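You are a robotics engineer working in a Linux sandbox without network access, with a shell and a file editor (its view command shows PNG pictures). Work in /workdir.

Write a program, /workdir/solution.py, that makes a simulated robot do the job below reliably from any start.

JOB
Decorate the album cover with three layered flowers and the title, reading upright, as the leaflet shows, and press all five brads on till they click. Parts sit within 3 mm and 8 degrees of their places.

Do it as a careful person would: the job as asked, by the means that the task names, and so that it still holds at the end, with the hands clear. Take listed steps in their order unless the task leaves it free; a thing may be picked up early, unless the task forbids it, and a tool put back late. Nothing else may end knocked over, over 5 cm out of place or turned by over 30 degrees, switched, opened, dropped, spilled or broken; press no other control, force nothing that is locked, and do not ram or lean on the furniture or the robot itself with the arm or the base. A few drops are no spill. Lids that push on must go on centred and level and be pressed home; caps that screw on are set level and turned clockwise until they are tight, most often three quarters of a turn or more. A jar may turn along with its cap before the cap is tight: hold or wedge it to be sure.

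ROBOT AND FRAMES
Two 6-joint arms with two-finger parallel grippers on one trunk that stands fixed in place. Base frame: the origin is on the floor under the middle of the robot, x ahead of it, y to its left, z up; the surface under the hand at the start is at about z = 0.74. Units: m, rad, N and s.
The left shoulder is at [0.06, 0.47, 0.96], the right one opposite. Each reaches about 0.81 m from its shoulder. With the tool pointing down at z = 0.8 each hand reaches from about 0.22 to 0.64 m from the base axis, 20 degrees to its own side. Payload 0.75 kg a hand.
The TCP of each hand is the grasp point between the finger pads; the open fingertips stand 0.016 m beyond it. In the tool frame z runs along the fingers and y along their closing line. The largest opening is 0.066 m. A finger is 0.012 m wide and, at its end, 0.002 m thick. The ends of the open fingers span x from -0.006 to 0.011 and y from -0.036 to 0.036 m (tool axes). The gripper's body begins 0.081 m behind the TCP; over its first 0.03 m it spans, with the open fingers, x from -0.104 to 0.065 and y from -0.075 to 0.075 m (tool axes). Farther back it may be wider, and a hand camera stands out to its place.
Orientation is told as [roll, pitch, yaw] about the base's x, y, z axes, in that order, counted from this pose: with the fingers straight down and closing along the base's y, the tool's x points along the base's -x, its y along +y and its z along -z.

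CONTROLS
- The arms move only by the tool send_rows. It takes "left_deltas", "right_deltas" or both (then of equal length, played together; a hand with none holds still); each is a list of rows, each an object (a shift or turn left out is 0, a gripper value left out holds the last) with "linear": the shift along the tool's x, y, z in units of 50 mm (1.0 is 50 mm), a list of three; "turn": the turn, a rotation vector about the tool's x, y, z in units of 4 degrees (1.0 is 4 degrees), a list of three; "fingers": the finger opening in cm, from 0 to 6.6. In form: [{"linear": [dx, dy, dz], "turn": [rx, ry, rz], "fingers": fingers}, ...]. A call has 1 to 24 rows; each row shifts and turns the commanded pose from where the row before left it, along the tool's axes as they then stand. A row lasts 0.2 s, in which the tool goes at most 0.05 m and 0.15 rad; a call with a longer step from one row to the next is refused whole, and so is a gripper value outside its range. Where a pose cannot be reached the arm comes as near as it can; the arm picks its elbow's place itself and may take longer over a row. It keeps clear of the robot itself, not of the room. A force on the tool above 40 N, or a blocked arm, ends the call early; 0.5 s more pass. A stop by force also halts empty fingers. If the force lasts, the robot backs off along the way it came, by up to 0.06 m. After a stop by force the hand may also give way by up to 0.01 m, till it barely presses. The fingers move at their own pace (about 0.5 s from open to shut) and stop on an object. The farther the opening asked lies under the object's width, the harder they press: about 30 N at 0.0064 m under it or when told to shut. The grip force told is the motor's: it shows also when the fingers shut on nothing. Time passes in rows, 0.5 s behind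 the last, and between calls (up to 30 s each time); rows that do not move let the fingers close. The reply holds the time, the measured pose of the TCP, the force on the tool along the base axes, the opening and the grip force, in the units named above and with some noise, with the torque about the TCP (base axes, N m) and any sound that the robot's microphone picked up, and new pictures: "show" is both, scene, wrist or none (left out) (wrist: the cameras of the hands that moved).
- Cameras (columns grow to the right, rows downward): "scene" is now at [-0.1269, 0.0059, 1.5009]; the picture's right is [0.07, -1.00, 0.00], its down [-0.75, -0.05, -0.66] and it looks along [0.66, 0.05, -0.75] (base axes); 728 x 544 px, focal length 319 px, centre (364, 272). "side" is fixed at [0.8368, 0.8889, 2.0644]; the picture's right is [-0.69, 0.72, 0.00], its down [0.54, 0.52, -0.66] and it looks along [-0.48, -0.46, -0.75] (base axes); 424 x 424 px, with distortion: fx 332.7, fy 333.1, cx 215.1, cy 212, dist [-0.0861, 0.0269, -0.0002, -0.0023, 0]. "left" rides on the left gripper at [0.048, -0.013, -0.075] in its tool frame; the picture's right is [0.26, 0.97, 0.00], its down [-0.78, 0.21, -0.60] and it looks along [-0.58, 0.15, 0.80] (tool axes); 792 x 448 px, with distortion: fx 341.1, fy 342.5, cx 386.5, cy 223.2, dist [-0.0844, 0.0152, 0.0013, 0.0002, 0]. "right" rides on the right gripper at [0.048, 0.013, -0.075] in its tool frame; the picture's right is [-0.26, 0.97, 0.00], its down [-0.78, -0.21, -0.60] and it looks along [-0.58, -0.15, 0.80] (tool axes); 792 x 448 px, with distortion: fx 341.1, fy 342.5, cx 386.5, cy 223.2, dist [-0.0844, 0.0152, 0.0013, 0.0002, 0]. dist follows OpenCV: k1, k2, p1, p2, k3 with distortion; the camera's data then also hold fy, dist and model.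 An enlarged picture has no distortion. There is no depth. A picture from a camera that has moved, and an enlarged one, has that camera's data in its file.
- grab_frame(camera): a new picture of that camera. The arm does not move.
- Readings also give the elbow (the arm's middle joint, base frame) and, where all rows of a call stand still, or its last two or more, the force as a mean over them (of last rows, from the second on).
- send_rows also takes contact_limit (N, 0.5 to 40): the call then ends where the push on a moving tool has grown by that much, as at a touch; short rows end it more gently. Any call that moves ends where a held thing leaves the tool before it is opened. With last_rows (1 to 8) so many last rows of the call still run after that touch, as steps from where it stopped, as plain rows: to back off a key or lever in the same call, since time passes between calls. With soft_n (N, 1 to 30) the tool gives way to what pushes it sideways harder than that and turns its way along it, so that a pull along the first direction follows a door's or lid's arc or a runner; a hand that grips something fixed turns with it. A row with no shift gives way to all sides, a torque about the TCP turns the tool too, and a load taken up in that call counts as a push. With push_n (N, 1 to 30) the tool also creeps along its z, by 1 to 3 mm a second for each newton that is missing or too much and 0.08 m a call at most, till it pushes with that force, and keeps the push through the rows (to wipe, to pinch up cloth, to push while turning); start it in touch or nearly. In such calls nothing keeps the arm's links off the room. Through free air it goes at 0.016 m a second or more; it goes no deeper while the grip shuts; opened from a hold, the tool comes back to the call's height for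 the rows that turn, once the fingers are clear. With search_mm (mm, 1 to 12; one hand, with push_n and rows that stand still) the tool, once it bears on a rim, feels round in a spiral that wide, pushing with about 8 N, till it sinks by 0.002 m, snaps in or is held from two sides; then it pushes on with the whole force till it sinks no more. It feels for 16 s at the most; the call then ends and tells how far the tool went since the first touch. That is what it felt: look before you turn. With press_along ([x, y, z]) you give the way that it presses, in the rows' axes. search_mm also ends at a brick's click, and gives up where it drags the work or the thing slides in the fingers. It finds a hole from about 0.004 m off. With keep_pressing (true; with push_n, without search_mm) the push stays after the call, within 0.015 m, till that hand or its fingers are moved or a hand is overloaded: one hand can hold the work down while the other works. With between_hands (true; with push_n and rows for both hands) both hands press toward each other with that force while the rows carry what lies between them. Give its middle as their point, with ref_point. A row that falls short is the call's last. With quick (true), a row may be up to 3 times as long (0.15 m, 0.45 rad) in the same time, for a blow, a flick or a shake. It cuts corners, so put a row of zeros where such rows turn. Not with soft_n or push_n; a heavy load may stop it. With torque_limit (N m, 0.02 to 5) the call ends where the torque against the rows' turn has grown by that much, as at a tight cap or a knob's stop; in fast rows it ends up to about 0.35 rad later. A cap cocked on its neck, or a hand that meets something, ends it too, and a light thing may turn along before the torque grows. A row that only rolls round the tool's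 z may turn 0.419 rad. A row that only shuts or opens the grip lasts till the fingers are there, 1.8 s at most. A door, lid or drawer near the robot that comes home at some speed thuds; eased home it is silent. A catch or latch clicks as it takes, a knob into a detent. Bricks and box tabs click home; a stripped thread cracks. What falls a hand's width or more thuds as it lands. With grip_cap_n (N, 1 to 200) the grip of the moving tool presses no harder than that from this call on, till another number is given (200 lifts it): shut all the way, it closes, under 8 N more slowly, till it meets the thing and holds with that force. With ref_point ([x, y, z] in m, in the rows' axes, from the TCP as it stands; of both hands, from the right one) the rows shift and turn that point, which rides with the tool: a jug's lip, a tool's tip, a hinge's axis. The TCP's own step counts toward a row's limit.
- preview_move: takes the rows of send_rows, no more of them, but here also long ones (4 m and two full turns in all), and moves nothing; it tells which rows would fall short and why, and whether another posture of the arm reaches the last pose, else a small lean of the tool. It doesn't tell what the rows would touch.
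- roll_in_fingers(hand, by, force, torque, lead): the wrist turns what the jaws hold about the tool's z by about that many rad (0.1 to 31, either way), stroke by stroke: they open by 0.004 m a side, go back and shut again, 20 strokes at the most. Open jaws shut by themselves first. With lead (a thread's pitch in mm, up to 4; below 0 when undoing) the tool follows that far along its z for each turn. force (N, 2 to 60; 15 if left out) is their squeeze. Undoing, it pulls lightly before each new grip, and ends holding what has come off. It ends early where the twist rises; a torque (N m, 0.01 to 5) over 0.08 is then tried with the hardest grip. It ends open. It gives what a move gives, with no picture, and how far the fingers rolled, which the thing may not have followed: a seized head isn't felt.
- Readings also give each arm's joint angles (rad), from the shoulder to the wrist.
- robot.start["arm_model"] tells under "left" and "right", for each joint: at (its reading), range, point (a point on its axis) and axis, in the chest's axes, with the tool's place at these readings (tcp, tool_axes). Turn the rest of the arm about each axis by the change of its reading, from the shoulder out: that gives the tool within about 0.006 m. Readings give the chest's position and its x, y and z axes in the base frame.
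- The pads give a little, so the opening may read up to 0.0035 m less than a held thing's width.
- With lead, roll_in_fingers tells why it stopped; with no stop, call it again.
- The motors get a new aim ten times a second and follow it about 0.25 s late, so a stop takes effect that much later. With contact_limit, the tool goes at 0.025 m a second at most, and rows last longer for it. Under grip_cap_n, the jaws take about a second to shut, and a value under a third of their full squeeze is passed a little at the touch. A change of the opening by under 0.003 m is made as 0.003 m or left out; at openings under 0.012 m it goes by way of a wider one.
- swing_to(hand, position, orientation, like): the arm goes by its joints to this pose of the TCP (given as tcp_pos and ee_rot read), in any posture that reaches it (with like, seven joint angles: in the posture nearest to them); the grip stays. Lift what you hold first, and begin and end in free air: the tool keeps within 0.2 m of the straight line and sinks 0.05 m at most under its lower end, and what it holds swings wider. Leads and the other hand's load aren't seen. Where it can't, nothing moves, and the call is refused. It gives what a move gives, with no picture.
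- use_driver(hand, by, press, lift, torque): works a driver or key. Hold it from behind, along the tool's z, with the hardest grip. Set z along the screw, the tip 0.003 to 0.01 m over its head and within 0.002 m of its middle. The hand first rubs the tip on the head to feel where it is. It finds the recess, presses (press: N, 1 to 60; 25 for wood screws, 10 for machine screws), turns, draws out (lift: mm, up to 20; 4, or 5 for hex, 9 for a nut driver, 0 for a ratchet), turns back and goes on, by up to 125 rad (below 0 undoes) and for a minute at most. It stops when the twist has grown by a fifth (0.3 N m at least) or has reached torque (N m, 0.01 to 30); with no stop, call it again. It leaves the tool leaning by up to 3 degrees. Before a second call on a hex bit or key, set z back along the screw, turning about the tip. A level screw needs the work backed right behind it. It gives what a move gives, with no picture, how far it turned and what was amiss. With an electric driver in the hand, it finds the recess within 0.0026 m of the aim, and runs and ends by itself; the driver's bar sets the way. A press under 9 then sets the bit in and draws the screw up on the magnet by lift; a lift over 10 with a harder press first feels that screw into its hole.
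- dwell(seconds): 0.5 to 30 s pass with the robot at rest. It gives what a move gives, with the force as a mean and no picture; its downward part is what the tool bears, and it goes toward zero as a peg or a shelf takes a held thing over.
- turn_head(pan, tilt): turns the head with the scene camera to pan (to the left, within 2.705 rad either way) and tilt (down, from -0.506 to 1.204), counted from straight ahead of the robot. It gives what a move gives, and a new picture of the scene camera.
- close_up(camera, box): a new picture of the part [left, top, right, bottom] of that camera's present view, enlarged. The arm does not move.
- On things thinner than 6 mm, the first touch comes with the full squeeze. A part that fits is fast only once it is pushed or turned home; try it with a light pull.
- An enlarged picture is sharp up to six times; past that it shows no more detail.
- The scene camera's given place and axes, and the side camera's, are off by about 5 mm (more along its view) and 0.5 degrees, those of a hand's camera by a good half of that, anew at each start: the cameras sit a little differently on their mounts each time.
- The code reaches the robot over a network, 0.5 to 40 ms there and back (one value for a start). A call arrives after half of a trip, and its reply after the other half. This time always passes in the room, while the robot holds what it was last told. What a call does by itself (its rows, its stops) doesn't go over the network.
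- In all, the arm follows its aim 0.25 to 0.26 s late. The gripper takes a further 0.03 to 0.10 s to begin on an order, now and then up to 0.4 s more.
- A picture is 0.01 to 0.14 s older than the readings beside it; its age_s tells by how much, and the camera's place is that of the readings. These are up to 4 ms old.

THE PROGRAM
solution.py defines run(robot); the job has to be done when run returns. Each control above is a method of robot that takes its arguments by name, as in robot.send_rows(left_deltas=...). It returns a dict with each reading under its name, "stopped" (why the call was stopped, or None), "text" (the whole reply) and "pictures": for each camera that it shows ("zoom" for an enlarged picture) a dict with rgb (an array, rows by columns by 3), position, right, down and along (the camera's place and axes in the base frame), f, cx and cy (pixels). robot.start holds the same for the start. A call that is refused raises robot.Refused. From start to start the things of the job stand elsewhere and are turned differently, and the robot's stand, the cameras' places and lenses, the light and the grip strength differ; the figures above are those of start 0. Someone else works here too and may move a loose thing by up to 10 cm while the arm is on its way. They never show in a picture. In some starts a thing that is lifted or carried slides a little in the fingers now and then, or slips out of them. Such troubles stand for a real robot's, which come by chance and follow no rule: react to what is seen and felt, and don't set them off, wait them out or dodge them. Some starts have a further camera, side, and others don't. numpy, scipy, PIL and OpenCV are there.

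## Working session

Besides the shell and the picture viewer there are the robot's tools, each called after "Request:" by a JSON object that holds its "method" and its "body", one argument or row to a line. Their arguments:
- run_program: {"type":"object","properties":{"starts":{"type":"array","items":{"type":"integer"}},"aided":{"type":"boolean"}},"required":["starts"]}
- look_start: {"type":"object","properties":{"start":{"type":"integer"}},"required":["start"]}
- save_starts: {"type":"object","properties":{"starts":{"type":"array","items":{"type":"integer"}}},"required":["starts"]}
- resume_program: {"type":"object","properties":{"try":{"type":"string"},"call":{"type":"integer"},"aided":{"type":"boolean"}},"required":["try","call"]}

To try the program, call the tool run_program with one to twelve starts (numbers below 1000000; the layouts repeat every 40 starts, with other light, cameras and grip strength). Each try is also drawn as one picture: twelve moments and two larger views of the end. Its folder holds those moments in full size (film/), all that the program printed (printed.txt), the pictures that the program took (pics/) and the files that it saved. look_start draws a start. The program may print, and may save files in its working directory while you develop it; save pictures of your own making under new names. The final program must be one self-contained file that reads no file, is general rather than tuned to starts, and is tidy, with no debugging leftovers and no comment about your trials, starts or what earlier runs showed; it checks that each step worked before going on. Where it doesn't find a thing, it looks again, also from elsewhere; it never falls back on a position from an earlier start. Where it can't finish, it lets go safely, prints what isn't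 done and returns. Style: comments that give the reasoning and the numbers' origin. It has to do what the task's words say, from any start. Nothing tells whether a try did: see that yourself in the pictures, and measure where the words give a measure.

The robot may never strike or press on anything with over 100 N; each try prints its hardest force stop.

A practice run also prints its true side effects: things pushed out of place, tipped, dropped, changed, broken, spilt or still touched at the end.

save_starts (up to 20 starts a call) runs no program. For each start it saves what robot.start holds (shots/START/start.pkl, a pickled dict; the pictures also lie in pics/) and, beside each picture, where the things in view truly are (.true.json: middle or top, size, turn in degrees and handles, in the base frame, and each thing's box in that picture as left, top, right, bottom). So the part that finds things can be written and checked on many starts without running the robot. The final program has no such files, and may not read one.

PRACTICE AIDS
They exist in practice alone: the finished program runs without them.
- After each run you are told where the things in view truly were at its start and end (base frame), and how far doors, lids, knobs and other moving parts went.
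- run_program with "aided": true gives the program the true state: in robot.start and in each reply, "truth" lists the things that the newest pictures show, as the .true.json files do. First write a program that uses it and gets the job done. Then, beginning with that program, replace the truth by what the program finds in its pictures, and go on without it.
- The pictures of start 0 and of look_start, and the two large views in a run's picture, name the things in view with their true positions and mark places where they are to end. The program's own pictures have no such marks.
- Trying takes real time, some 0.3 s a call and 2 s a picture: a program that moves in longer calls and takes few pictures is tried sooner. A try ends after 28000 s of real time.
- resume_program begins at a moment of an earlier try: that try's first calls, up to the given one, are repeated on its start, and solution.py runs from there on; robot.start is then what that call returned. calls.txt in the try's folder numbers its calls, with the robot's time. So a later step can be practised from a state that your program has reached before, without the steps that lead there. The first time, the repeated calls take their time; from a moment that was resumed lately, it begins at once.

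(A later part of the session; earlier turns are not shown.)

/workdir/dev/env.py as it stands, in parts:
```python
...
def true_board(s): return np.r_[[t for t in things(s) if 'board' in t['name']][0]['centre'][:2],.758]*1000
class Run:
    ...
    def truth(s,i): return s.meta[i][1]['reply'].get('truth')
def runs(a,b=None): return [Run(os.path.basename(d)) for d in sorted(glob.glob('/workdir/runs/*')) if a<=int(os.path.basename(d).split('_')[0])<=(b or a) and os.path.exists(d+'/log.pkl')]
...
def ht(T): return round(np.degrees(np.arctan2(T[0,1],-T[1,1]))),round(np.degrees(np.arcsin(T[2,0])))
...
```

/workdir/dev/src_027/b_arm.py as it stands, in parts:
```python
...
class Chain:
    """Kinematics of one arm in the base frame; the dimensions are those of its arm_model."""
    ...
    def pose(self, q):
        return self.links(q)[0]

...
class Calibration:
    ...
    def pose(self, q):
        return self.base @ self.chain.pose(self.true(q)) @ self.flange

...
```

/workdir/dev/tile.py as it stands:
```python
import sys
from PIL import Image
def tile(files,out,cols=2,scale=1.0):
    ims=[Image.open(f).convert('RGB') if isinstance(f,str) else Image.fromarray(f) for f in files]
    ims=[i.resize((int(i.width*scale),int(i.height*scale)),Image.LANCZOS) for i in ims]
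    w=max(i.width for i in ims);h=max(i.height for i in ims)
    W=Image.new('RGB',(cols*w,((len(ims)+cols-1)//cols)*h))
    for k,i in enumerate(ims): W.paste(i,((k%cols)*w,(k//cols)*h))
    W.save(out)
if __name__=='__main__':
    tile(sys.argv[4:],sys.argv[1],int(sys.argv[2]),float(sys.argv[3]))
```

Request:
{"method": "run_program", "body": {
  "starts": [281,283,289,292,294,296],
  "aided": true
}}

```text
start 281: the program ran to its end; ended at 1551 s after 866 calls; force stops 0; side effects: none; picture: runs/028_start281/film.png
truly, at the start (base frame, m): large paper rosette middle [0.545, 0.245, 0.772], turned -90.0 degrees; large paper rosette middle [0.365, 0.245, 0.772], turned -90.0 degrees; large paper rosette middle [0.455, 0.245, 0.772], turned -90.0 degrees; medium paper rosette middle [0.365, 0.155, 0.772], turned -90.0 degrees; medium paper rosette middle [0.455, 0.155, 0.772], turned -90.0 degrees; medium paper rosette middle [0.545, 0.155, 0.772], turned -90.0 degrees; small paper rosette middle [0.455, -0.27, 0.772], turned -90.0 degrees; small paper rosette middle [0.545, -0.27, 0.772], turned -90.0 degrees; small paper rosette middle [0.365, -0.27, 0.772], turned -90.0 degrees; title plate middle [0.35, -0.02, 0.77], turned -90.0 degrees; copper brad middle [0.401, -0.182, 0.763], turned 8.0 degrees; copper brad middle [0.592, -0.284, 0.763], turned -34.0 degrees; copper brad middle [0.319, -0.119, 0.763], turned 26.0 degrees; copper brad middle [0.566, -0.246, 0.763], turned 0.0 degrees; copper brad middle [0.377, -0.105, 0.763], turned -166.0 degrees; cover project board middle [0.465, -0.02, 0.757], turned -90.0 degrees
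truly, at the end (base frame, m): large paper rosette middle [0.45, 0.038, 0.763], turned -89.0 degrees; large paper rosette middle [0.554, 0.025, 0.763], turned -90.0 degrees; large paper rosette middle [0.56, -0.075, 0.763], turned -88.0 degrees; medium paper rosette middle [0.449, 0.038, 0.768], turned -85.0 degrees; medium paper rosette middle [0.555, 0.025, 0.768], turned -90.0 degrees; medium paper rosette middle [0.56, -0.075, 0.768], turned -87.0 degrees; small paper rosette middle [0.449, 0.038, 0.772], turned -85.0 degrees; small paper rosette middle [0.555, 0.025, 0.772], turned -91.0 degrees; small paper rosette middle [0.56, -0.075, 0.772], turned -87.0 degrees; title plate middle [0.455, -0.066, 0.763], turned -90.0 degrees; copper brad middle [0.401, -0.182, 0.763], turned 8.0 degrees; copper brad middle [0.516, -0.105, 0.768], turned -43.0 degrees; copper brad middle [0.555, 0.025, 0.78], turned 165.0 degrees; copper brad middle [0.566, -0.246, 0.763], turned 0.0 degrees; cloth middle [0.674, 0.483, 0.746], its own corners [[0.536, 0.585, 0.743], [0.535, 0.378, 0.745], [0.825, 0.403, 0.741], [0.812, 0.541, 0.741]], 59% lying open
Looking again: dropped, no longer held.
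Looking again: dropped, no longer held.
Looking again: dropped, no longer held.
Looking again: dropped, no longer held.
Looking again: dropped, no longer held.
Looking again: dropped, no longer held.
Looking again: dropped, no longer held.
Looking again: dropped, no longer held.
Looking again: the small yellow rosette is no longer where it was seen.
Looking again: dropped, no longer held.
Looking again: dropped, no longer held.
Looking again: dropped, no longer held.
Looking again: dropped, no longer held.
real 3977 cpu 325 {'swing_to': [22, 120], 'turn_head+pic': [1, 5], 'close_up+pic': [30, 38], 'send_rows': [670, 2812], 'send_rows+pic': [143, 581]}

start 283: the program ran to its end; ended at 556 s after 293 calls; force stops 0; side effects: none; picture: runs/028_start283/film.png
truly, at the start (base frame, m): large paper rosette middle [0.595, 0.195, 0.772], turned -90.0 degrees; large paper rosette middle [0.415, 0.195, 0.772], turned -90.0 degrees; large paper rosette middle [0.505, 0.195, 0.772], turned -90.0 degrees; medium paper rosette middle [0.415, 0.105, 0.772], turned -90.0 degrees; medium paper rosette middle [0.505, 0.105, 0.772], turned -90.0 degrees; medium paper rosette middle [0.595, 0.105, 0.772], turned -90.0 degrees; small paper rosette middle [0.505, -0.32, 0.772], turned -90.0 degrees; small paper rosette middle [0.595, -0.32, 0.772], turned -90.0 degrees; small paper rosette middle [0.415, -0.32, 0.772], turned -90.0 degrees; title plate middle [0.4, -0.07, 0.77], turned -90.0 degrees; copper brad middle [0.547, -0.277, 0.763], turned -24.0 degrees; copper brad middle [0.371, -0.166, 0.763], turned 97.0 degrees; copper brad middle [0.379, -0.346, 0.763], turned -171.0 degrees; copper brad middle [0.638, -0.373, 0.763], turned -135.0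 degrees; copper brad middle [0.38, -0.303, 0.763], turned 6.0 degrees; cover project board middle [0.515, -0.07, 0.757], turned -90.0 degrees
truly, at the end (base frame, m): large paper rosette middle [0.499, -0.013, 0.763], turned -90.0 degrees; large paper rosette middle [0.605, -0.025, 0.763], turned -90.0 degrees; large paper rosette middle [0.61, -0.125, 0.763], turned -90.0 degrees; medium paper rosette middle [0.415, 0.105, 0.772], turned -90.0 degrees; medium paper rosette middle [0.617, -0.013, 0.772], turned -88.0 degrees; medium paper rosette middle [0.595, 0.105, 0.772], turned -90.0 degrees; small paper rosette middle [0.505, -0.32, 0.772], turned -90.0 degrees; small paper rosette middle [0.595, -0.32, 0.772], turned -90.0 degrees; small paper rosette middle [0.415, -0.32, 0.772], turned -90.0 degrees; title plate middle [0.4, -0.07, 0.77], turned -90.0 degrees; copper brad middle [0.547, -0.277, 0.763], turned -24.0 degrees; copper brad middle [0.371, -0.166, 0.763], turned 97.0 degrees; copper brad middle [0.379, -0.346, 0.763], turned -171.0 degrees; copper brad middle [0.638, -0.373, 0.763], turned -135.0 degrees; copper brad middle [0.38, -0.303, 0.763], turned 7.0 degrees; fern album cover middle [0.555, -0.071, 0.769], turned -90.0 degrees
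Looking again: dropped, no longer held.
Looking again: dropped, no longer held.
Looking again: dropped, no longer held.
Looking again: dropped, no longer held.
Looking again: no hand gets at the medium orange rosette.
Looking again: no hand gets at the medium orange rosette.
Looking again: no hand gets at the medium orange rosette.
Looking again: no hand gets at the medium orange rosette.
Looking again: no hand gets at the medium orange rosette.
Looking again: no hand gets at the medium orange rosette.
Looking again: no hand gets at the medium orange rosette.
Looking again: no hand gets at the medium orange rosette.
ine 1703, in install
    NOTE('trouble', text=str(trouble))
    ~~~~^^^^^^^^^^^^^^^^^^^^^^^^^^^^^^
  File "solution.py", line 1790, in NOTE
    if tag=='trouble' and sum(e['tag']=='trouble' and 'no longer' not in e['text'] for e in LOG)>=8 or Recorder.n>1200 and tag=='move': raise RuntimeError('dev limit')
                                                                                                                                        ^^^^^^^^^^^^^^^^^^^^^^^^^^^^^^^
RuntimeError: dev limit

real 1507 cpu 177 {'swing_to': [10, 51], 'turn_head+pic': [1, 4], 'close_up+pic': [6, 11], 'send_rows': [221, 931], 'send_rows+pic': [55, 206]}

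start 289: the program ran to its end; ended at 1268 s after 776 calls; force stops 0; side effects: none; picture: runs/028_start289/film.png
truly, at the start (base frame, m): large paper rosette middle [0.495, 0.295, 0.772], turned -90.0 degrees; large paper rosette middle [0.315, 0.295, 0.772], turned -90.0 degrees; large paper rosette middle [0.405, 0.295, 0.772], turned -90.0 degrees; medium paper rosette middle [0.315, 0.205, 0.772], turned -90.0 degrees; medium paper rosette middle [0.405, 0.205, 0.772], turned -90.0 degrees; medium paper rosette middle [0.495, 0.205, 0.772], turned -90.0 degrees; small paper rosette middle [0.405, -0.22, 0.772], turned -90.0 degrees; small paper rosette middle [0.495, -0.22, 0.772], turned -90.0 degrees; small paper rosette middle [0.315, -0.22, 0.772], turned -90.0 degrees; title plate middle [0.3, 0.03, 0.77], turned -90.0 degrees; copper brad middle [0.386, -0.139, 0.763], turned -98.0 degrees; copper brad middle [0.308, -0.185, 0.763], turned -56.0 degrees; copper brad middle [0.36, -0.189, 0.763], turned -163.0 degrees; copper brad middle [0.282, -0.217, 0.763], turned -117.0 degrees; copper brad middle [0.407, -0.104, 0.763], turned 106.0 degrees; cover project board middle [0.415, 0.03, 0.757], turned -90.0 degrees
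truly, at the end (base frame, m): large paper rosette middle [0.399, 0.088, 0.763], turned -90.0 degrees; large paper rosette middle [0.504, 0.075, 0.763], turned -91.0 degrees; large paper rosette middle [0.509, -0.025, 0.763], turned -88.0 degrees; medium paper rosette middle [0.399, 0.088, 0.768], turned -86.0 degrees; medium paper rosette middle [0.505, 0.075, 0.768], turned -91.0 degrees; medium paper rosette middle [0.509, -0.026, 0.768], turned -37.0 degrees; small paper rosette middle [0.399, 0.087, 0.772], turned -89.0 degrees; small paper rosette middle [0.504, 0.074, 0.772], turned -87.0 degrees; small paper rosette middle [0.509, -0.025, 0.772], turned -89.0 degrees; title plate middle [0.405, -0.015, 0.763], turned -90.0 degrees; copper brad middle [0.36, -0.189, 0.763], turned -162.0 degrees; copper brad middle [0.504, 0.075, 0.78], turned 35.0 degrees; cloth middle [0.624, 0.533, 0.746], its own corners [[0.486, 0.635, 0.743], [0.485, 0.428, 0.745], [0.775, 0.453, 0.741], [0.762, 0.591, 0.741]], 59% lying open
Looking again: dropped, no longer held.
Looking again: dropped, no longer held.
Looking again: dropped, no longer held.
Looking again: dropped, no longer held.
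Looking again: dropped, no longer held.
Looking again: the fingers have missed the medium pink rosette.
Looking again: dropped, no longer held.
Looking again: dropped, no longer held.
Looking again: dropped, no longer held.
Looking again: dropped, no longer held.
Looking again: dropped, no longer held.
Looking again: dropped, no longer held.
Looking again: dropped, no longer held.
real 3472 cpu 217 {'swing_to': [18, 117], 'turn_head+pic': [1, 3], 'close_up+pic': [18, 26], 'send_rows': [611, 2480], 'send_rows+pic': [128, 501]}

start 292: the program ran to its end; ended at 1659 s after 1203 calls; force stops 0; side effects: none; picture: runs/028_start292/film.png
truly, at the start (base frame, m): large paper rosette middle [0.545, 0.195, 0.772], turned -90.0 degrees; large paper rosette middle [0.365, 0.195, 0.772], turned -90.0 degrees; large paper rosette middle [0.455, 0.195, 0.772], turned -90.0 degrees; medium paper rosette middle [0.365, 0.105, 0.772], turned -90.0 degrees; medium paper rosette middle [0.455, 0.105, 0.772], turned -90.0 degrees; medium paper rosette middle [0.545, 0.105, 0.772], turned -90.0 degrees; small paper rosette middle [0.455, -0.32, 0.772], turned -90.0 degrees; small paper rosette middle [0.545, -0.32, 0.772], turned -90.0 degrees; small paper rosette middle [0.365, -0.32, 0.772], turned -90.0 degrees; title plate middle [0.35, -0.07, 0.77], turned -90.0 degrees; copper brad middle [0.368, -0.18, 0.763], turned -158.0 degrees; copper brad middle [0.581, -0.215, 0.763], turned 20.0 degrees; copper brad middle [0.302, -0.278, 0.763], turned 166.0 degrees; copper brad middle [0.439, -0.216, 0.763], turned -32.0 degrees; copper brad middle [0.597, -0.261, 0.763], turned -39.0 degrees; cover project board middle [0.465, -0.07, 0.757],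 turned -90.0 degrees
truly, at the end (base frame, m): large paper rosette middle [0.449, -0.012, 0.763], turned -92.0 degrees; large paper rosette middle [0.554, -0.024, 0.763], turned -90.0 degrees; large paper rosette middle [0.559, -0.126, 0.763], turned -90.0 degrees; medium paper rosette middle [0.449, -0.012, 0.768], turned -92.0 degrees; medium paper rosette middle [0.554, -0.024, 0.768], turned -90.0 degrees; medium paper rosette middle [0.559, -0.125, 0.768], turned -90.0 degrees; small paper rosette middle [0.449, -0.012, 0.772], turned -92.0 degrees; small paper rosette middle [0.554, -0.024, 0.772], turned -91.0 degrees; small paper rosette middle [0.559, -0.125, 0.772], turned -87.0 degrees; title plate middle [0.454, -0.115, 0.763], turned -90.0 degrees; copper brad middle [0.367, -0.18, 0.763], turned -158.0 degrees; copper brad middle [0.554, -0.025, 0.78], turned -50.0 degrees; copper brad middle [0.301, -0.278, 0.763], turned 166.0 degrees; copper brad middle [0.438, -0.216, 0.763], turned -32.0 degrees; copper brad middle [0.469, -0.329, 0.765], turned -149.0 degrees; fern album cover middle [0.504, -0.07, 0.769], turned -90.0 degrees
Looking again: dropped, no longer held.
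Looking again: the fingers have missed the large red rosette.
Looking again: dropped, no longer held.
Looking again: dropped, no longer held.
Looking again: dropped, no longer held.
Looking again: dropped, no longer held.
Looking again: dropped, no longer held.
Looking again: dropped, no longer held.
Looking again: dropped, no longer held.
Looking again: dropped, no longer held.
Looking again: dropped, no longer held.
Looking again: the right hand does not come to rest where it should.
Looking again: the title does not go onto its post.
Looking again: dropped, no longer held.
Looking again: dropped, no longer held.
Looking again: the right hand does not come to rest where it should.
    ~~~~^^^^^^^^^^^^^^^^^^^^^^^^^^^^^^^^^^^^^^^^^^^^^^^^^^^^^^^^^^^^^^^^^^^^^^^^^^^^^^^^^^^^^^^^^^
  File "solution.py", line 1790, in NOTE
    if tag=='trouble' and sum(e['tag']=='trouble' and 'no longer' not in e['text'] for e in LOG)>=8 or Recorder.n>1200 and tag=='move': raise RuntimeError('dev limit')
                                                                                                                                        ^^^^^^^^^^^^^^^^^^^^^^^^^^^^^^^
RuntimeError: dev limit

real 4704 cpu 299 {'swing_to': [12, 60], 'turn_head+pic': [1, 4], 'close_up+pic': [6, 9], 'send_rows': [1001, 3513], 'send_rows+pic': [183, 723]}

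start 294: the program ran to its end; ended at 1275 s after 782 calls; force stops 0; side effects: none; picture: runs/028_start294/film.png
truly, at the start (base frame, m): large paper rosette middle [0.495, 0.145, 0.772], turned -90.0 degrees; large paper rosette middle [0.315, 0.145, 0.772], turned -90.0 degrees; large paper rosette middle [0.405, 0.145, 0.772], turned -90.0 degrees; medium paper rosette middle [0.315, 0.055, 0.772], turned -90.0 degrees; medium paper rosette middle [0.405, 0.055, 0.772], turned -90.0 degrees; medium paper rosette middle [0.495, 0.055, 0.772], turned -90.0 degrees; small paper rosette middle [0.405, -0.37, 0.772], turned -90.0 degrees; small paper rosette middle [0.495, -0.37, 0.772], turned -90.0 degrees; small paper rosette middle [0.315, -0.37, 0.772], turned -90.0 degrees; title plate middle [0.3, -0.12, 0.77], turned -90.0 degrees; copper brad middle [0.416, -0.251, 0.763], turned 83.0 degrees; copper brad middle [0.316, -0.333, 0.763], turned 94.0 degrees; copper brad middle [0.578, -0.329, 0.763], turned -90.0 degrees; copper brad middle [0.497, -0.327, 0.763], turned 72.0 degrees; copper brad middle [0.506, -0.25, 0.763], turned -80.0 degrees; cover project board middle [0.415, -0.12, 0.757], turned -90.0 degrees
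truly, at the end (base frame, m): large paper rosette middle [0.399, -0.063, 0.763], turned -90.0 degrees; large paper rosette middle [0.505, -0.075, 0.763], turned -90.0 degrees; large paper rosette middle [0.509, -0.176, 0.763], turned -91.0 degrees; medium paper rosette middle [0.4, -0.063, 0.768], turned -93.0 degrees; medium paper rosette middle [0.504, -0.075, 0.768], turned -91.0 degrees; medium paper rosette middle [0.51, -0.176, 0.768], turned -90.0 degrees; small paper rosette middle [0.4, -0.063, 0.772], turned -89.0 degrees; small paper rosette middle [0.504, -0.076, 0.772], turned -92.0 degrees; small paper rosette middle [0.51, -0.176, 0.772], turned -90.0 degrees; title plate middle [0.404, -0.166, 0.763], turned -90.0 degrees; copper brad middle [0.416, -0.251, 0.763], turned 83.0 degrees; copper brad middle [0.51, -0.175, 0.78], turned -36.0 degrees; copper brad middle [0.497, -0.327, 0.763], turned 72.0 degrees; copper brad middle [0.505, -0.075, 0.78], turned -76.0 degrees; cloth middle [0.624, 0.383, 0.746], its own corners [[0.486, 0.485, 0.743], [0.485, 0.278, 0.745], [0.775, 0.303, 0.741], [0.762, 0.441, 0.741]], 59% lying open; cover project board middle [0.415, -0.12, 0.757], turned -90.0 degrees
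Looking again: dropped, no longer held.
Looking again: dropped, no longer held.
Looking again: dropped, no longer held.
Looking again: dropped, no longer held.
Looking again: dropped, no longer held.
Looking again: dropped, no longer held.
Looking again: dropped, no longer held.
Looking again: dropped, no longer held.
Looking again: dropped, no longer held.
Looking again: dropped, no longer held.
Looking again: dropped, no longer held.
Looking again: the brad 2 is no longer where it was seen.
Looking again: dropped, no longer held.
real 3552 cpu 242 {'swing_to': [16, 97], 'turn_head+pic': [1, 5], 'close_up+pic': [18, 24], 'send_rows': [606, 2511], 'send_rows+pic': [141, 564]}

start 296: the program ran to its end; ended at 1196 s after 885 calls; force stops 0; side effects: petals medium1 is still touched; picture: runs/028_start296/film.png
truly, at the start (base frame, m): large paper rosette middle [0.495, 0.195, 0.772], turned -90.0 degrees; large paper rosette middle [0.315, 0.195, 0.772], turned -90.0 degrees; large paper rosette middle [0.405, 0.195, 0.772], turned -90.0 degrees; medium paper rosette middle [0.315, 0.105, 0.772], turned -90.0 degrees; medium paper rosette middle [0.405, 0.105, 0.772], turned -90.0 degrees; medium paper rosette middle [0.495, 0.105, 0.772], turned -90.0 degrees; small paper rosette middle [0.405, -0.32, 0.772], turned -90.0 degrees; small paper rosette middle [0.495, -0.32, 0.772], turned -90.0 degrees; small paper rosette middle [0.315, -0.32, 0.772], turned -90.0 degrees; title plate middle [0.3, -0.07, 0.77], turned -90.0 degrees; copper brad middle [0.408, -0.293, 0.763], turned -173.0 degrees; copper brad middle [0.53, -0.2, 0.763], turned -117.0 degrees; copper brad middle [0.46, -0.274, 0.763], turned 92.0 degrees; copper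 brad middle [0.288, -0.385, 0.763], turned 0.0 degrees; copper brad middle [0.354, -0.284, 0.763], turned 179.0 degrees; cover project board middle [0.415, -0.07, 0.757], turned -90.0 degrees
truly, at the end (base frame, m): large paper rosette middle [0.401, -0.011, 0.763], turned -93.0 degrees; large paper rosette middle [0.506, -0.024, 0.763], turned -88.0 degrees; large paper rosette middle [0.511, -0.124, 0.763], turned -89.0 degrees; medium paper rosette middle [0.405, -0.005, 0.805], turned -90.0 degrees; medium paper rosette middle [0.506, -0.024, 0.768], turned -88.0 degrees; medium paper rosette middle [0.511, -0.124, 0.768], turned -90.0 degrees; small paper rosette middle [0.405, -0.32, 0.772], turned -90.0 degrees; small paper rosette middle [0.495, -0.32, 0.772], turned -90.0 degrees; small paper rosette middle [0.315, -0.32, 0.772], turned -90.0 degrees; title plate middle [0.3, -0.07, 0.77], turned -90.0 degrees; copper brad middle [0.408, -0.293, 0.763], turned -172.0 degrees; copper brad middle [0.53, -0.2, 0.763], turned -117.0 degrees; copper brad middle [0.46, -0.274, 0.763], turned 92.0 degrees; copper brad middle [0.288, -0.385, 0.763], turned 0.0 degrees; cover project board middle [0.415, -0.07, 0.757], turned -90.0 degrees; fern album cover middle [0.455, -0.07, 0.769], turned -90.0 degrees
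Looking again: dropped, no longer held.
Looking again: dropped, no longer held.
Looking again: dropped, no longer held.
Looking again: dropped, no longer held.
Looking again: dropped, no longer held.
Looking again: dropped, no longer held.
Looking again: the right arm did not get through (stopped in row 7 (right hand): the held thing left the tool; the commanded pose is now the measured one).
Looking again: the medium brown rosette does not go onto its post.
Looking again: the medium brown rosette does not go onto its post.
Looking again: the medium brown rosette does not go onto its post.
Looking again: the right arm did not get through (stopped in row 7 (right hand): the held thing left the tool; the commanded pose is now the measured one).
Looking again: the medium brown rosette does not go onto its post.
Looking again: the medium brown rosette does not go onto its post.
Looking again: the medium brown rosette does not go onto its post.
ine 1703, in install
    NOTE('trouble', text=str(trouble))
    ~~~~^^^^^^^^^^^^^^^^^^^^^^^^^^^^^^
  File "solution.py", line 1790, in NOTE
    if tag=='trouble' and sum(e['tag']=='trouble' and 'no longer' not in e['text'] for e in LOG)>=8 or Recorder.n>1200 and tag=='move': raise RuntimeError('dev limit')
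                                                                                                                                        ^^^^^^^^^^^^^^^^^^^^^^^^^^^^^^^
RuntimeError: dev limit

real 3135 cpu 179 {'swing_to': [10, 62], 'turn_head+pic': [1, 4], 'close_up+pic': [6, 11], 'send_rows': [718, 2232], 'send_rows+pic': [150, 525]}
```

```bash
cd /workdir/dev; cat > dr.py <<'E'
from env import *
for r in runs(*map(int,sys.argv[1:3])):
    B=true_board(r.start); out=[]
    for d in r['trouble']:
        if 'left the tool' in d['text'] or 'dropped' in d['text']:
            name=[m['name'] for m in r['move'] if m['call']<d['call']][-1]
            nxt=[m for m in r.log if m['tag']=='found' and m['call']>d['call'] and m['name']==name]
            if not nxt: out.append(f"{d['call']} {name} NOTFOUND"); continue
            m=nxt[0]; ts=[t for t in r.truth(m['pic']) or [] if name.split()[0] in t['name'] and 'centre' in t]
            t=min(ts,key=lambda t:norm((np.array(t['centre'])*1000-B-m['pose'][:3,3])[:2])); p=np.array(t['centre'])*1000-B
            e=norm(p-m['pose'][:3,3]); n=sum(x['name']==name and x['call']>d['call'] for x in r['gripped'])
            out.append(f"{d['call']} {name[0]}{name.split()[1][0] if ' ' in name else ''} z{p[2]:.0f} t{t.get('tilt',0)}"+(f"/{m['lean']:.0f}" if abs(m['lean']-t.get('tilt',0))>4 else '')+(f' e{e:.0f}' if e>2 else '')+(f" +{m['call']-d['call']}" if m['call']-d['call']>8 else '')+(f' g{n}' if n!=1 else ''))
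    print(r.dir[14:],*out,sep=' | ')
E
python dr.py 28 28; ./tlf 028_start296 395 520 | cut -c1-250 | head -40
```

```text
028_start281 | 67 ly z17 t33 g2 | 173 lr z5 t2 | 221 lw z15 t26 | 269 mo z14 t32 | 335 mp z14 t32 e2 g2 | 405 mb z14 t32 | 457 sw z10 t25 | 528 sy z14 t5 | 587 st z10 t26 | 643 t z10 t19 | 692 b1 z10 t90 +18 g3 | 809 b2 z5 t0 +18
028_start283 | 71 ly z5 t0 | 141 lr z5 t0 | 190 lw z17 t32 g2 | 274 mo z14 t31 e2 g0
028_start289 | 48 ly z5 t0 | 98 lr z5 t0 | 150 lw z5 t0 | 194 mo z19 t33/29 e4 | 241 mp z14 t31 g2 | 313 mb z14 t31 | 383 sw z13 t40 | 452 sy z10 t26 | 519 st z16 t31 | 564 t z11 t8 | 617 b1 z8 t180 g3 | 723 b2 z5 t0 +17
028_start292 | 73 ly z15 t27 g2 | 197 lr z14 t24 | 240 lw z5 t0 | 302 mo z9 t3 | 368 mp z8 t11/0 e3 | 422 mb z19 t32 e3 | 472 sw z14 t5 | 519 sy z10 t25 g2 | 613 st z16 t32/25 e3 g2 | 738 t z11 t23 g3 | 962 b1 z10 t90 g3 | 1112 b2 z10 t136/0 e2 g2
028_start294 | 54 ly z17 t33 | 132 lr z14 t24 | 185 lw z5 t0 | 226 mo z9 t4 g2 | 320 mp z14 t32 | 364 mb z14 t32 e2 | 408 sw z16 t29 | 448 sy z16 t28 e3 | 488 st z11 t34 e2 | 533 t z12 t9 | 583 b1 z5 t0 +17 | 688 b2 z8 t180 g3
028_start296 | 68 ly z14 t25 | 131 lr z16 t29 | 181 lw z5 t0 | 221 mo z9 t4 | 292 mp z18 t32 | 344 mb z14 t31 g7 | 363 mb z7 t3 g6 | 621 mb z14 t31 g3
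396 held pic 79 pose[-9.2 64.8 48.9 -3.4] quality 0.78 change [-0.1 0.2 0.4 -3.8] width 36.80 off[ 5.7 6.8 38.4] TRUE[-8. 65. 48.] 1.0 t5
406 sunk above[-14. 58.7 28.4 -0.2] pose[-13.8 59.5 28.6 -0.2] tip 24.50 off[ 1.1 1.4 18.1]
407 held pic 80 pose[-13.5 59.3 28.5 3.2] quality 0.82 change [ 0.1 -0.2 -0.5 3.4] width 36.80 off[ 1.4 1.2 18. ] TRUE[-13. 60. 28.] 5.0 t4
409 held pic 81 pose[-10. 63.6 47.9 1.7] quality 0.82 change [-0.1 0.2 0.5 -1.6] width 36.80 off[ 4.9 5.6 37.4] TRUE[-9. 64. 47.] 5.0 t5
420 sunk above[-14.5 59.5 29.9 -0.3] pose[-12.5 62.2 32.1 -0.3] tip 24.50 off[ 2.4 4.2 21.6]
421 held pic 82 pose[-12.3 62.3 31.9 -0.2] quality 0.77 change [-0. -0. -0.2 0.1] width 36.80 off[ 2.6 4.3 21.4] TRUE[-12. 63. 31.] 3.0 t4
423 held pic 83 pose[-8.8 66.5 51.2 -0. ] quality 0.84 change [ 0. -0.1 -0.3 0.1] width 36.80 off[ 6.1 8.5 40.7] TRUE[-8. 67. 51.] 3.0 t5
428 sunk above[-14.4 59.2 27.7 -0.2] pose[-12.8 61.2 30.4 -0.2] tip 24.50 off[ 2.1 3.2 19.9]
429 held pic 84 pose[-12.6 61.3 30.8 2.1] quality 0.79 change [0. 0.1 0.2 2.2] width 36.80 off[ 2.3 3.3 20.3] TRUE[-12. 62. 30.] 3.0 t4
431 held pic 85 pose[-8.5 65.9 50. -0.2] quality 0.82 change [-0.1 -0. -0.3 -2.3] width 36.80 off[ 6.3 7.8 39.5] TRUE[-8. 66. 50.] 3.0 t5
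439 sunk above[-14. 58.9 29.3 -0.3] pose[-13. 61.4 30.5 -0.3] tip 24.50 off[ 1.9 3.3 20. ]
440 held pic 86 pose[-12.8 61.3 30.9 1.6] quality 0.82 change [0.1 0.1 0.3 1.9] width 36.80 off[ 2.1 3.3 20.4] TRUE[-12. 62. 30.] 3.0 t3
441 trouble text the medium brown rosette does not go onto its post
456 found pic 87 pose[ 38. -127.8 2.5 -68.4] quality 0.87 TRUE[ 38. -127. 2.] -69.0 t0
456 MOVE medium brown rosette 3.8 right [ 37.8 -125.1 1.2] (-86, 27) [-17.5 58.9 9.2] (-18, 27)
459 found pic 88 pose[ 37.8 -128. 2.5 -68.5] quality 0.90 TRUE[ 38. -127. 2.] -69.0 t0
472 gripped pic 89 pose[ 38.1 -127.9 2.5 -68.4] quality 0.90 before[ 38.1 -124.1 1.9 93.8] toe[ 37.9 -124.7 1.4 94.4] take[ 37.7 -125.3 1.2 93.5] width 36.80 TRUE[ 38. -127. 2.] -68.0 t1
476 held pic 90 pose[-12.5 63. 62.8 -0.2] quality 0.94 change [-0. 0. 0.2 0.2] width 36.80 off[ 2.4 5. 52.3] TRUE[-12. 64. 62.] 0.0 t2
478 held pic 91 pose[-12.5 61.4 45.9 -0.5] quality 0.95 change [ 0. -0. 0. -0.3] width 36.80 off[ 2.4 3.4 35.4] TRUE[-12. 62. 45.] 0.0 t2
484 sunk above[-14.5 59.3 28.1 0.6] pose[-13.7 60.1 29.1 0.5] tip 24.50 off[ 1.2 2. 18.6]
485 held pic 92 pose[-13.6 60.2 29. 0.4] quality 0.91 change [-0. 0. -0.1 0.1] width 36.80 off[ 1.3 2.1 18.5] TRUE[-13. 61. 28.] 1.0 t2
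487 held pic 93 pose[-10.6 65.2 48.6 0.4] quality 0.94 change [-0. -0. 0.1 -0.1] width 36.80 off[ 4.3 7.2 38.1] TRUE[-10. 66. 48.] 1.0 t4
494 sunk above[-14.5 58.7 28.2 0.8] pose[-13.1 59.8 29. 0.7] tip 24.50 off[ 1.8 1.7 18.5]
495 held pic 94 pose[-13.2 60.1 29.1 0.8] quality 0.87 change [ 0. 0. -0.1 0.1] width 36.80 off[ 1.7 2.1 18.6] TRUE[-13. 61. 28.] 1.0 t2
497 held pic 95 pose[-10.5 64.2 47.5 1. ] quality 0.93 change [-0. -0. 0.1 0.3] width 36.80 off[ 4.4 6.1 37. ] TRUE[-10. 65. 47.] 1.0 t4
504 sunk above[-14.1 59.5 28.5 0.6] pose[-12.3 59.6 29. 0.5] tip 24.50 off[ 2.6 1.6 18.5]
505 held pic 96 pose[-12.3 59.7 29. 0.3] quality 0.89 change [ 0. 0. -0. -0.3] width 36.80 off[ 2.6 1.6 18.5] TRUE[-12. 60. 28.] 1.0 t2
507 held pic 97 pose[-9.7 63.8 48.3 0.3] quality 0.93 change [-0. 0. 0. 0.2] width 36.80 off[ 5.2 5.8 37.8] TRUE[-9. 64. 48.] 1.0 t4
514 sunk above[-14.3 58.9 29. 0.4] pose[-13.2 59.7 29.6 0.4] tip 24.50 off[ 1.7 1.6 19.1]
515 held pic 98 pose[-13.4 59.6 29.8 0.2] quality 0.86 change [ 0. 0. -0. -0.2] width 36.80 off[ 1.5 1.5 19.3] TRUE[-13. 60. 29.] 1.0 t2
517 held pic 99 pose[-10.9 63.8 48.4 0.5] quality 0.93 change [-0. -0. 0. 0.3] width 36.80 off[ 4. 5.7 37.9] TRUE[-10. 64. 48.] 1.0 t4
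```

```bash
cd /workdir/dev; python - <<'E'
from env import *
r=Run('028_start296')
for d in r['move']:
    if 'brown' in d['name']: print(d['call'],round(d['cost'],1),d['hand'],ht(d['take']),ht(d['put']),d['put'][:3,3])
C={d['call']:d for d in r['call']}
for d in r['follow']:
    if 474<=d['call']<=494: print(d['call'],d['who'][-1],d['goal'],((d['q']-d['goal'])*1000).round(),d['pose'][:3,3],C[d['call']]['reply']['right_force'],C[d['call']]['reply']['right_wrist_torque'])
print(C[484]['reply']['text'][:700])
E
```

```text
328 3.6 right (90, 27) (90, 27) [-14.9   55.34   9.2 ]
349 3.6 right (91, -2) (90, 27) [-14.9   55.34   9.2 ]
351 20.2 right (91, 1) (114, 30) [-13.79  55.57   9.2 ]
368 6.2 right (129, 15) (126, 15) [-13.27  55.82   9.2 ]
456 3.8 right (-86, 27) (-18, 27) [-17.47  58.88   9.2 ]
544 4.2 right (93, 27) (18, 27) [-17.47  57.21   9.2 ]
628 3.8 right (-1, 7) (18, 27) [-17.47  57.21   9.2 ]
718 6.2 right (129, 30) (90, 30) [-14.9   55.33   9.2 ]
808 3.6 right (94, 24) (126, 24) [-13.31  55.86   9.2 ]
474 line [ 0.75  0.79  1.21 -0.28  1.39 -0.75] [ -0. -24.  -0.   7.  -4.   0.] [  43.53 -114.91   58.82] [-2.3, 0.2, -3.8] [0.11, -0.03, 0.0]
475 travel [ 1.09  0.85  1.12 -0.43  1.12 -1.52] [ -0. -20.  -7.  -3.   4.   4.] [-15.25  62.44  61.52] [-4.3, -7.8, -0.1] [-0.08, 0.03, -0.07]
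477 line [ 1.08  0.87  1.14 -0.44  1.07 -1.5 ] [  1. -21.  -5.  -5.   4.   7.] [-15.23  62.75  44.88] [0.5, 1.1, 2.0] [-0.07, 0.02, -0.04]
479 settle [ 1.08  0.88  1.13 -0.44  1.07 -1.5 ] [  1. -18. -11.   0.   6.  -0.] [-15.12  64.55  40.29] [-3.9, -7.0, 1.1] [-0.05, -0.01, 0.0]
480 settle [ 1.08  0.86  1.17 -0.44  1.03 -1.49] [ 2.  1. -6. -8.  3.  6.] [-16.53  61.13  28.97] [3.2, 6.8, -1.4] [-0.05, 0.05, -0.04]
481 settle [ 1.08  0.86  1.17 -0.44  1.03 -1.49] [ 1.  0.  0. -0. -3. -1.] [-17.45  60.61  26.73] [1.2, 3.9, -2.6] [0.04, -0.06, 0.03]
482 settle [ 1.08  0.86  1.17 -0.45  1.03 -1.49] [-1. -0. -0.  4. -2. -1.] [-17.47  60.28  26.8 ] [1.3, 3.5, -2.6] [0.11, -0.02, 0.05]
483 sink [ 1.08  0.87  1.17 -0.44  1.03 -1.49] [  0. -15.  -3.  -2.   3.   2.] [-17.14  60.37  27.55] [-3.2, -7.0, 0.7] [0.11, -0.04, 0.03]
484 sink [ 1.08  0.87  1.16 -0.44  1.03 -1.49] [ -0. -11.   0.  -1.  -4.   2.] [-16.65  61.05  27.82] [0.7, 2.6, 0.6] [-0.08, 0.03, -0.08]
486 sink [ 1.08  0.85  1.16 -0.44  1.03 -1.48] [  0. -22.  -2.  -4.   1.   1.] [-13.52  66.4   47.28] [1.2, 2.5, -2.4] [0.07, 0.01, 0.03]
488 settle [ 1.08  0.87  1.13 -0.44  1.07 -1.5 ] [ -1. -26.   1.  -1.  -0.   2.] [-15.42  62.95  41.28] [-4.5, -7.2, 1.0] [0.08, -0.06, 0.05]
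489 settle [ 1.08  0.88  1.13 -0.44  1.07 -1.5 ] [ -1. -15.  -3.   1.   2.  -2.] [-15.86  62.22  36.1 ] [-3.6, -8.7, 0.5] [0.06, 0.01, 0.02]
490 settle [ 1.08  0.86  1.16 -0.44  1.03 -1.49] [ 1.  3. -6. -4.  0.  8.] [-16.61  61.2   27.47] [3.7, 6.8, -0.9] [-0.07, 0.05, -0.03]
491 settle [ 1.08  0.86  1.16 -0.44  1.04 -1.49] [-1. -1.  6.  1. -3.  4.] [-17.74  59.06  26.16] [0.8, 0.6, -2.0] [0.1, -0.03, 0.01]
492 settle [ 1.08  0.86  1.16 -0.44  1.03 -1.49] [ 1. -1.  1. -2.  1. -4.] [-17.4   59.62  26.87] [-1.4, -3.6, -1.4] [0.01, -0.02, -0.04]
493 sink [ 1.08  0.88  1.16 -0.45  1.04 -1.5 ] [ -0. -15.  -1.  -5.  -3.   5.] [-16.05  60.33  27.51] [-0.7, -2.1, 0.8] [0.07, -0.05, 0.04]
494 sink [ 1.08  0.87  1.16 -0.45  1.03 -1.49] [  0. -10.  -1.   0.  -0.  -0.] [-16.05  60.74  27.61] [0.8, 1.8, 0.5] [-0.07, 0.04, -0.05]
time_s: 735.5
left_tcp_pos: [0.3267, 0.4433, 0.9514]
left_ee_rot: [0.092, 0.15, -2.693]
left_force: [-0.1, 0.0, 0.1]
left_wrist_torque: [0.01, -0.01, -0.02]
left_width: 0.0472
left_gripper_force: 0.1
left_joint angles: [0.099, -0.34, 0.0, 2.302, 0.0, 1.004, -2.601]
left_elbow: [0.0161, 0.474, 1.2631]
right_tcp_pos: [0.3891, -0.0088, 0.7961]
right_ee_rot: [-0.087, 0.391, 2.764]
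right_force: [0.7, 2.6, 0.6]
right_wrist_torque: [-0.08, 0.03, -0.08]
right_width: 0.0368
right_gripper_force: 9.8
right_joint angles: [1.082, 0.86, 0.0, 1.162, -0.445, 1.028, -1.485]
right_elbow: [0.185, -0.2349, 1.111]
right joints allow a turn about the tool's z of: [4.538, -1.571]
chest position: [-0.0, 0.0001, 0.9
```

```bash
cd /workdir/dev; python - <<'E'
from env import *
for r in runs(25,28):
    for hand in ('left','right'):
        F=[d for d in r['follow'] if d['hand']==hand and d['who'][-1] in('travel','line') and d['pose'][2,3]>35 and abs(d['goal']-d['prev'])[1]>.003]
        ev=[(d['call'],'swing' if d['name']=='swing_to' else 'STOP') for d in r['call'] if d['name']=='swing_to' and d['kw']['hand']==hand or d['reply'].get('stopped') and hand in d['reply']['stopped']]+[(9999,'')]
        ch=Chain(hand); out=[]
        for (a,k),(b,_) in zip(ev,ev[1:]):
            e=np.array([(ch.pose(d['q'])-ch.pose(d['goal']))[:3,3] for d in F if a<d['call']<b])
            if len(e)>3 and (k=='STOP' or norm(np.median(e[-10:],0))>5 and len(e)>=8): out.append(f"{k}@{a} n{len(e)} {np.median(e[:10],0).round(1)} {np.median(e[-10:],0).round(1)}")
        if out: print(r.dir[14:],hand,*out,sep=' | ')
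r=Run('028_start296'); d=[d for d in r['call'] if d['reply'].get('stopped')][0]; print(d['reply'].keys()); print(d['reply']['text'][-500:])
E
./tlf 028_start292 735 1203 | grep -E "MOVE|trouble|found|gripped" | cut -c1-200 | sed 's/before.*width/w/' | head -60
```

```text
025_start214 | left | STOP@101 n5 [-1.2  0.1 -2.8] [-1.2  0.1 -2.8]
028_start296 | right | STOP@363 n18 [ 2.3  3.1 11.7] [ 2.3  3.  11.2] | STOP@621 n17 [ 2.   3.2 11.4] [2.9 3.3 9.8]
dict_keys(['stopped', 'text', 'time_s', 'left_tcp_pos', 'left_ee_rot', 'left_force', 'left_wrist_torque', 'left_width', 'left_gripper_force', 'left_joint angles', 'left_elbow', 'right_tcp_pos', 'right_ee_rot', 'right_force', 'right_wrist_torque', 'right_width', 'right_gripper_force', 'right_joint angles', 'right_elbow', "right joints allow a turn about the tool's z of", 'chest position', 'chest axes', 'head pan, tilt', 'stopped in row 7 (right hand)', 'truth', 'pictures'])
.7, 0.3]
right_wrist_torque: [-0.05, 0.01, 0.03]
right_width: 0.0104
right_gripper_force: 0.0
right_joint angles: [0.792, 0.782, 0.0, 1.216, 0.489, 0.997, 1.85]
right_elbow: [0.2378, -0.2891, 1.1309]
right joints allow a turn about the tool's z of: [1.222, -4.887]
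chest position: [-0.0, 0.0001, 0.9601]
chest axes: [[1.0, 0.0, 0.0], [0.0, 1.0, 0.0], [0.0, 0.0, 1.0]]
head pan, tilt: [0.0, 0.901]
stopped in row 7 (right hand): the held thing left the tool; the commanded pose is now the measured one
738 trouble text dropped, no longer held
743 found pic 132 pose[ -1.3 -47.2 11.3 0.1] quality 0.94 lean 24.12 TRUE[ -2. -48. 11.] 0.0 t23
743 MOVE title 3.7 right [ -1.6 -50.2 10.6] (90, 24) [-10. -48. 4.2] (90, 27)
745 found pic 133 pose[ -1.3 -47.4 11.4 179.9] quality 0.96 lean 23.38 TRUE[ -2. -48. 11.] 0.0 t23
745 MOVE title 6.8 right [ -1.6 -50.2 10.6] (90, 14) [-10. -42.2 4.2] (-90, 15)
747 found pic 134 pose[ -1.4 -47.3 11.3 179.9] quality 0.96 lean 22.87 TRUE[ -2. -48. 11.] 0.0 t23
754 gripped pic 135 pose[ -1.7 -47.1 11.3 179.9] quality 0.93 w 31.20 TRUE[ -2. -48. 11.] 0.0 t23
780 trouble text the right hand does not come to rest where it should
797 found pic 138 pose[ 36.5 -181.5 2. -38.4] quality 0.96 TRUE[ 36. -182. 2.] -38.0 t0
797 MOVE title 3.9 right [ 34.7 -183.8 1.2] (52, 21) [-10. -48. 4.2] (90, 21)
799 found pic 139 pose[ 36.5 -181.6 2. -38.4] quality 0.97 TRUE[ 36. -182. 2.] -38.0 t0
807 gripped pic 140 pose[ 36.5 -180.4 2.1 -38.5] quality 0.91 w 30.80 TRUE[ 36. -180. 2.] -38.0 t0
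878 trouble text the title does not go onto its post
891 found pic 152 pose[ 43.9 -180.6 2. -39.3] quality 0.94 TRUE[ 44. -180. 2.] -39.0 t0
891 MOVE title 3.9 right [ 42. -182.9 1.2] (51, 21) [-10. -48. 4.2] (90, 21)
893 found pic 153 pose[ 43.6 -180.5 2. -39.3] quality 0.89 TRUE[ 44. -180. 2.] -39.0 t0
902 gripped pic 154 pose[ 44.3 -180.5 3.1 -39.2] quality 0.71 w 30.80 TRUE[ 44. -181. 2.] -39.0 t0
944 found pic 162 pose[-10.3 -45.2 5. -0.3] quality 0.85 TRUE[-11. -45. 5.] 0.0 t0
944 MOVE brad 1 3.9 right [ 115.2 -146.6 2.2] (60, 33) [89.3 43.6 20.2] (55, 33)
946 found pic 163 pose[ 116.7 -145.1 5. -0. ] quality 0.85 TRUE[ 116. -145. 5.] 110.0 t0
956 gripped pic 164 pose[ 116.6 -145.1 5. -0. ] quality 0.91 w 12.90 TRUE[ 116. -145. 5.] 110.0 t0
962 trouble text dropped, no longer held
969 found pic 165 pose[ 43.5 10.3 10. -139.9] quality 0.82 lean 90.00 TRUE[43. 11. 10.] 40.0 t90
969 MOVE brad 1 16.3 right [42.1 9.2 7.2] (40, 30) [ 20. -258.2 4.2] (-90, 30)
972 found pic 166 pose[ 43.6 10.4 10. -139.5] quality 0.84 lean 90.00 TRUE[43. 11. 10.] 40.0 t90
984 gripped pic 167 pose[ 44.5 10.5 10.3 -141.6] quality 0.72 w 12.90 TRUE[44. 11. 11.] 41.0 t90
995 found pic 168 pose[ 10.2 -261.1 7. 92.5] quality 0.80 lean 90.00 TRUE[ 9. -261. 7.] -89.0 t90
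995 MOVE brad 1 10.5 right [ 10.3 -262.7 4.2] (92, 40) [-112.4 69.3 2.2] (175, -48)
998 found pic 169 pose[ 10.1 -261. 7. 91.5] quality 0.88 lean 90.00 TRUE[ 9. -261. 7.] -89.0 t90
1008 gripped pic 170 pose[ 9.4 -261.1 7. 90.5] quality 0.64 w 12.50 TRUE[ 8. -261. 7.] -90.0 t90
1023 found pic 171 pose[-137.2 66.8 5. -0. ] quality 0.89 TRUE[-137. 67. 5.] 69.0 t0
1023 MOVE brad 1 4.0 right [-136.9 65.1 2.2] (100, 33) [89.3 43.6 20.2] (55, 33)
1025 found pic 172 pose[-137.1 67. 5. -0. ] quality 0.96 TRUE[-137. 67. 5.] 69.0 t0
1036 gripped pic 173 pose[-137.7 66.8 5.8 -0. ] quality 0.98 w 12.90 TRUE[-138. 67. 7.] 69.0 t0
1067 found pic 177 pose[89.9 45.4 23. -0. ] quality 0.93 TRUE[89. 45. 24.] 36.0 t0
1067 MOVE brad 1 0.3 right [89.9 45.4 28. ] (55, 33) [89.9 45.4 28. ] (55, 33)
1069 found pic 178 pose[89.8 45.5 23. -0. ] quality 0.96 TRUE[89. 45. 24.] 36.0 t0
1089 MOVE brad 2 3.4 right [ 130.6 -192.4 2.2] (40, 24) [ 94.1 -56.7 20.2] (55, 24)
1091 found pic 179 pose[ 132.2 -191. 5. -0. ] quality 0.86 TRUE[ 131. -191. 5.] 51.0 t0
1106 gripped pic 180 pose[ 130.8 -190.3 5. -0. ] quality 0.84 w 12.90 TRUE[ 130. -190. 7.] 49.0 t0
1112 trouble text dropped, no longer held
1117 found pic 181 pose[ 54.9 -89.5 8. -0. ] quality 0.62 TRUE[ 55. -89. 10.] 23.0 t136
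1117 MOVE brad 2 3.3 right [ 53.9 -91.2 5.2] (60, 24) [ 94.4 -56.9 20.2] (65, 24)
1119 found pic 182 pose[ 56.3 -88.3 8. -0. ] quality 0.63 TRUE[ 55. -89. 10.] 23.0 t136
1131 gripped pic 183 pose[ 55.5 -87.9 8.4 -0. ] quality 0.67 w 12.90 TRUE[ 55. -88. 11.] 21.0 t135
1157 trouble text the right hand does not come to rest where it should
1163 found pic 186 pose[ 65.1 -82.5 10. -142.1] quality 0.87 lean 90.00 TRUE[ 64. -82. 10.] 39.0 t90
1163 MOVE brad 2 16.2 right [ 63.7 -80.8 7.2] (-52, 18) [ 21.9 -258.9 4.2] (-150, 18)
1167 found pic 187 pose[ 65.4 -82.2 10. -140.3] quality 0.71 lean 90.00 TRUE[ 64. -82. 10.] 39.0 t90
1191 gripped pic 188 pose[ 65.3 -81.8 10.2 -141.8] quality 0.58 w 9.90 TRUE[ 62. -84. 11.] 39.0 t90
1203 found pic 189 pose[ 4.6 -259.4 7. 120.9] quality 0.87 lean 90.00 TRUE[ 4. -259. 7.] -59.0 t90
1203 MOVE brad 2 9.7 right [ 5.4 -260.7 4.2] (121, 40) [-112.4 69.3 2.2] (175, -48)
```

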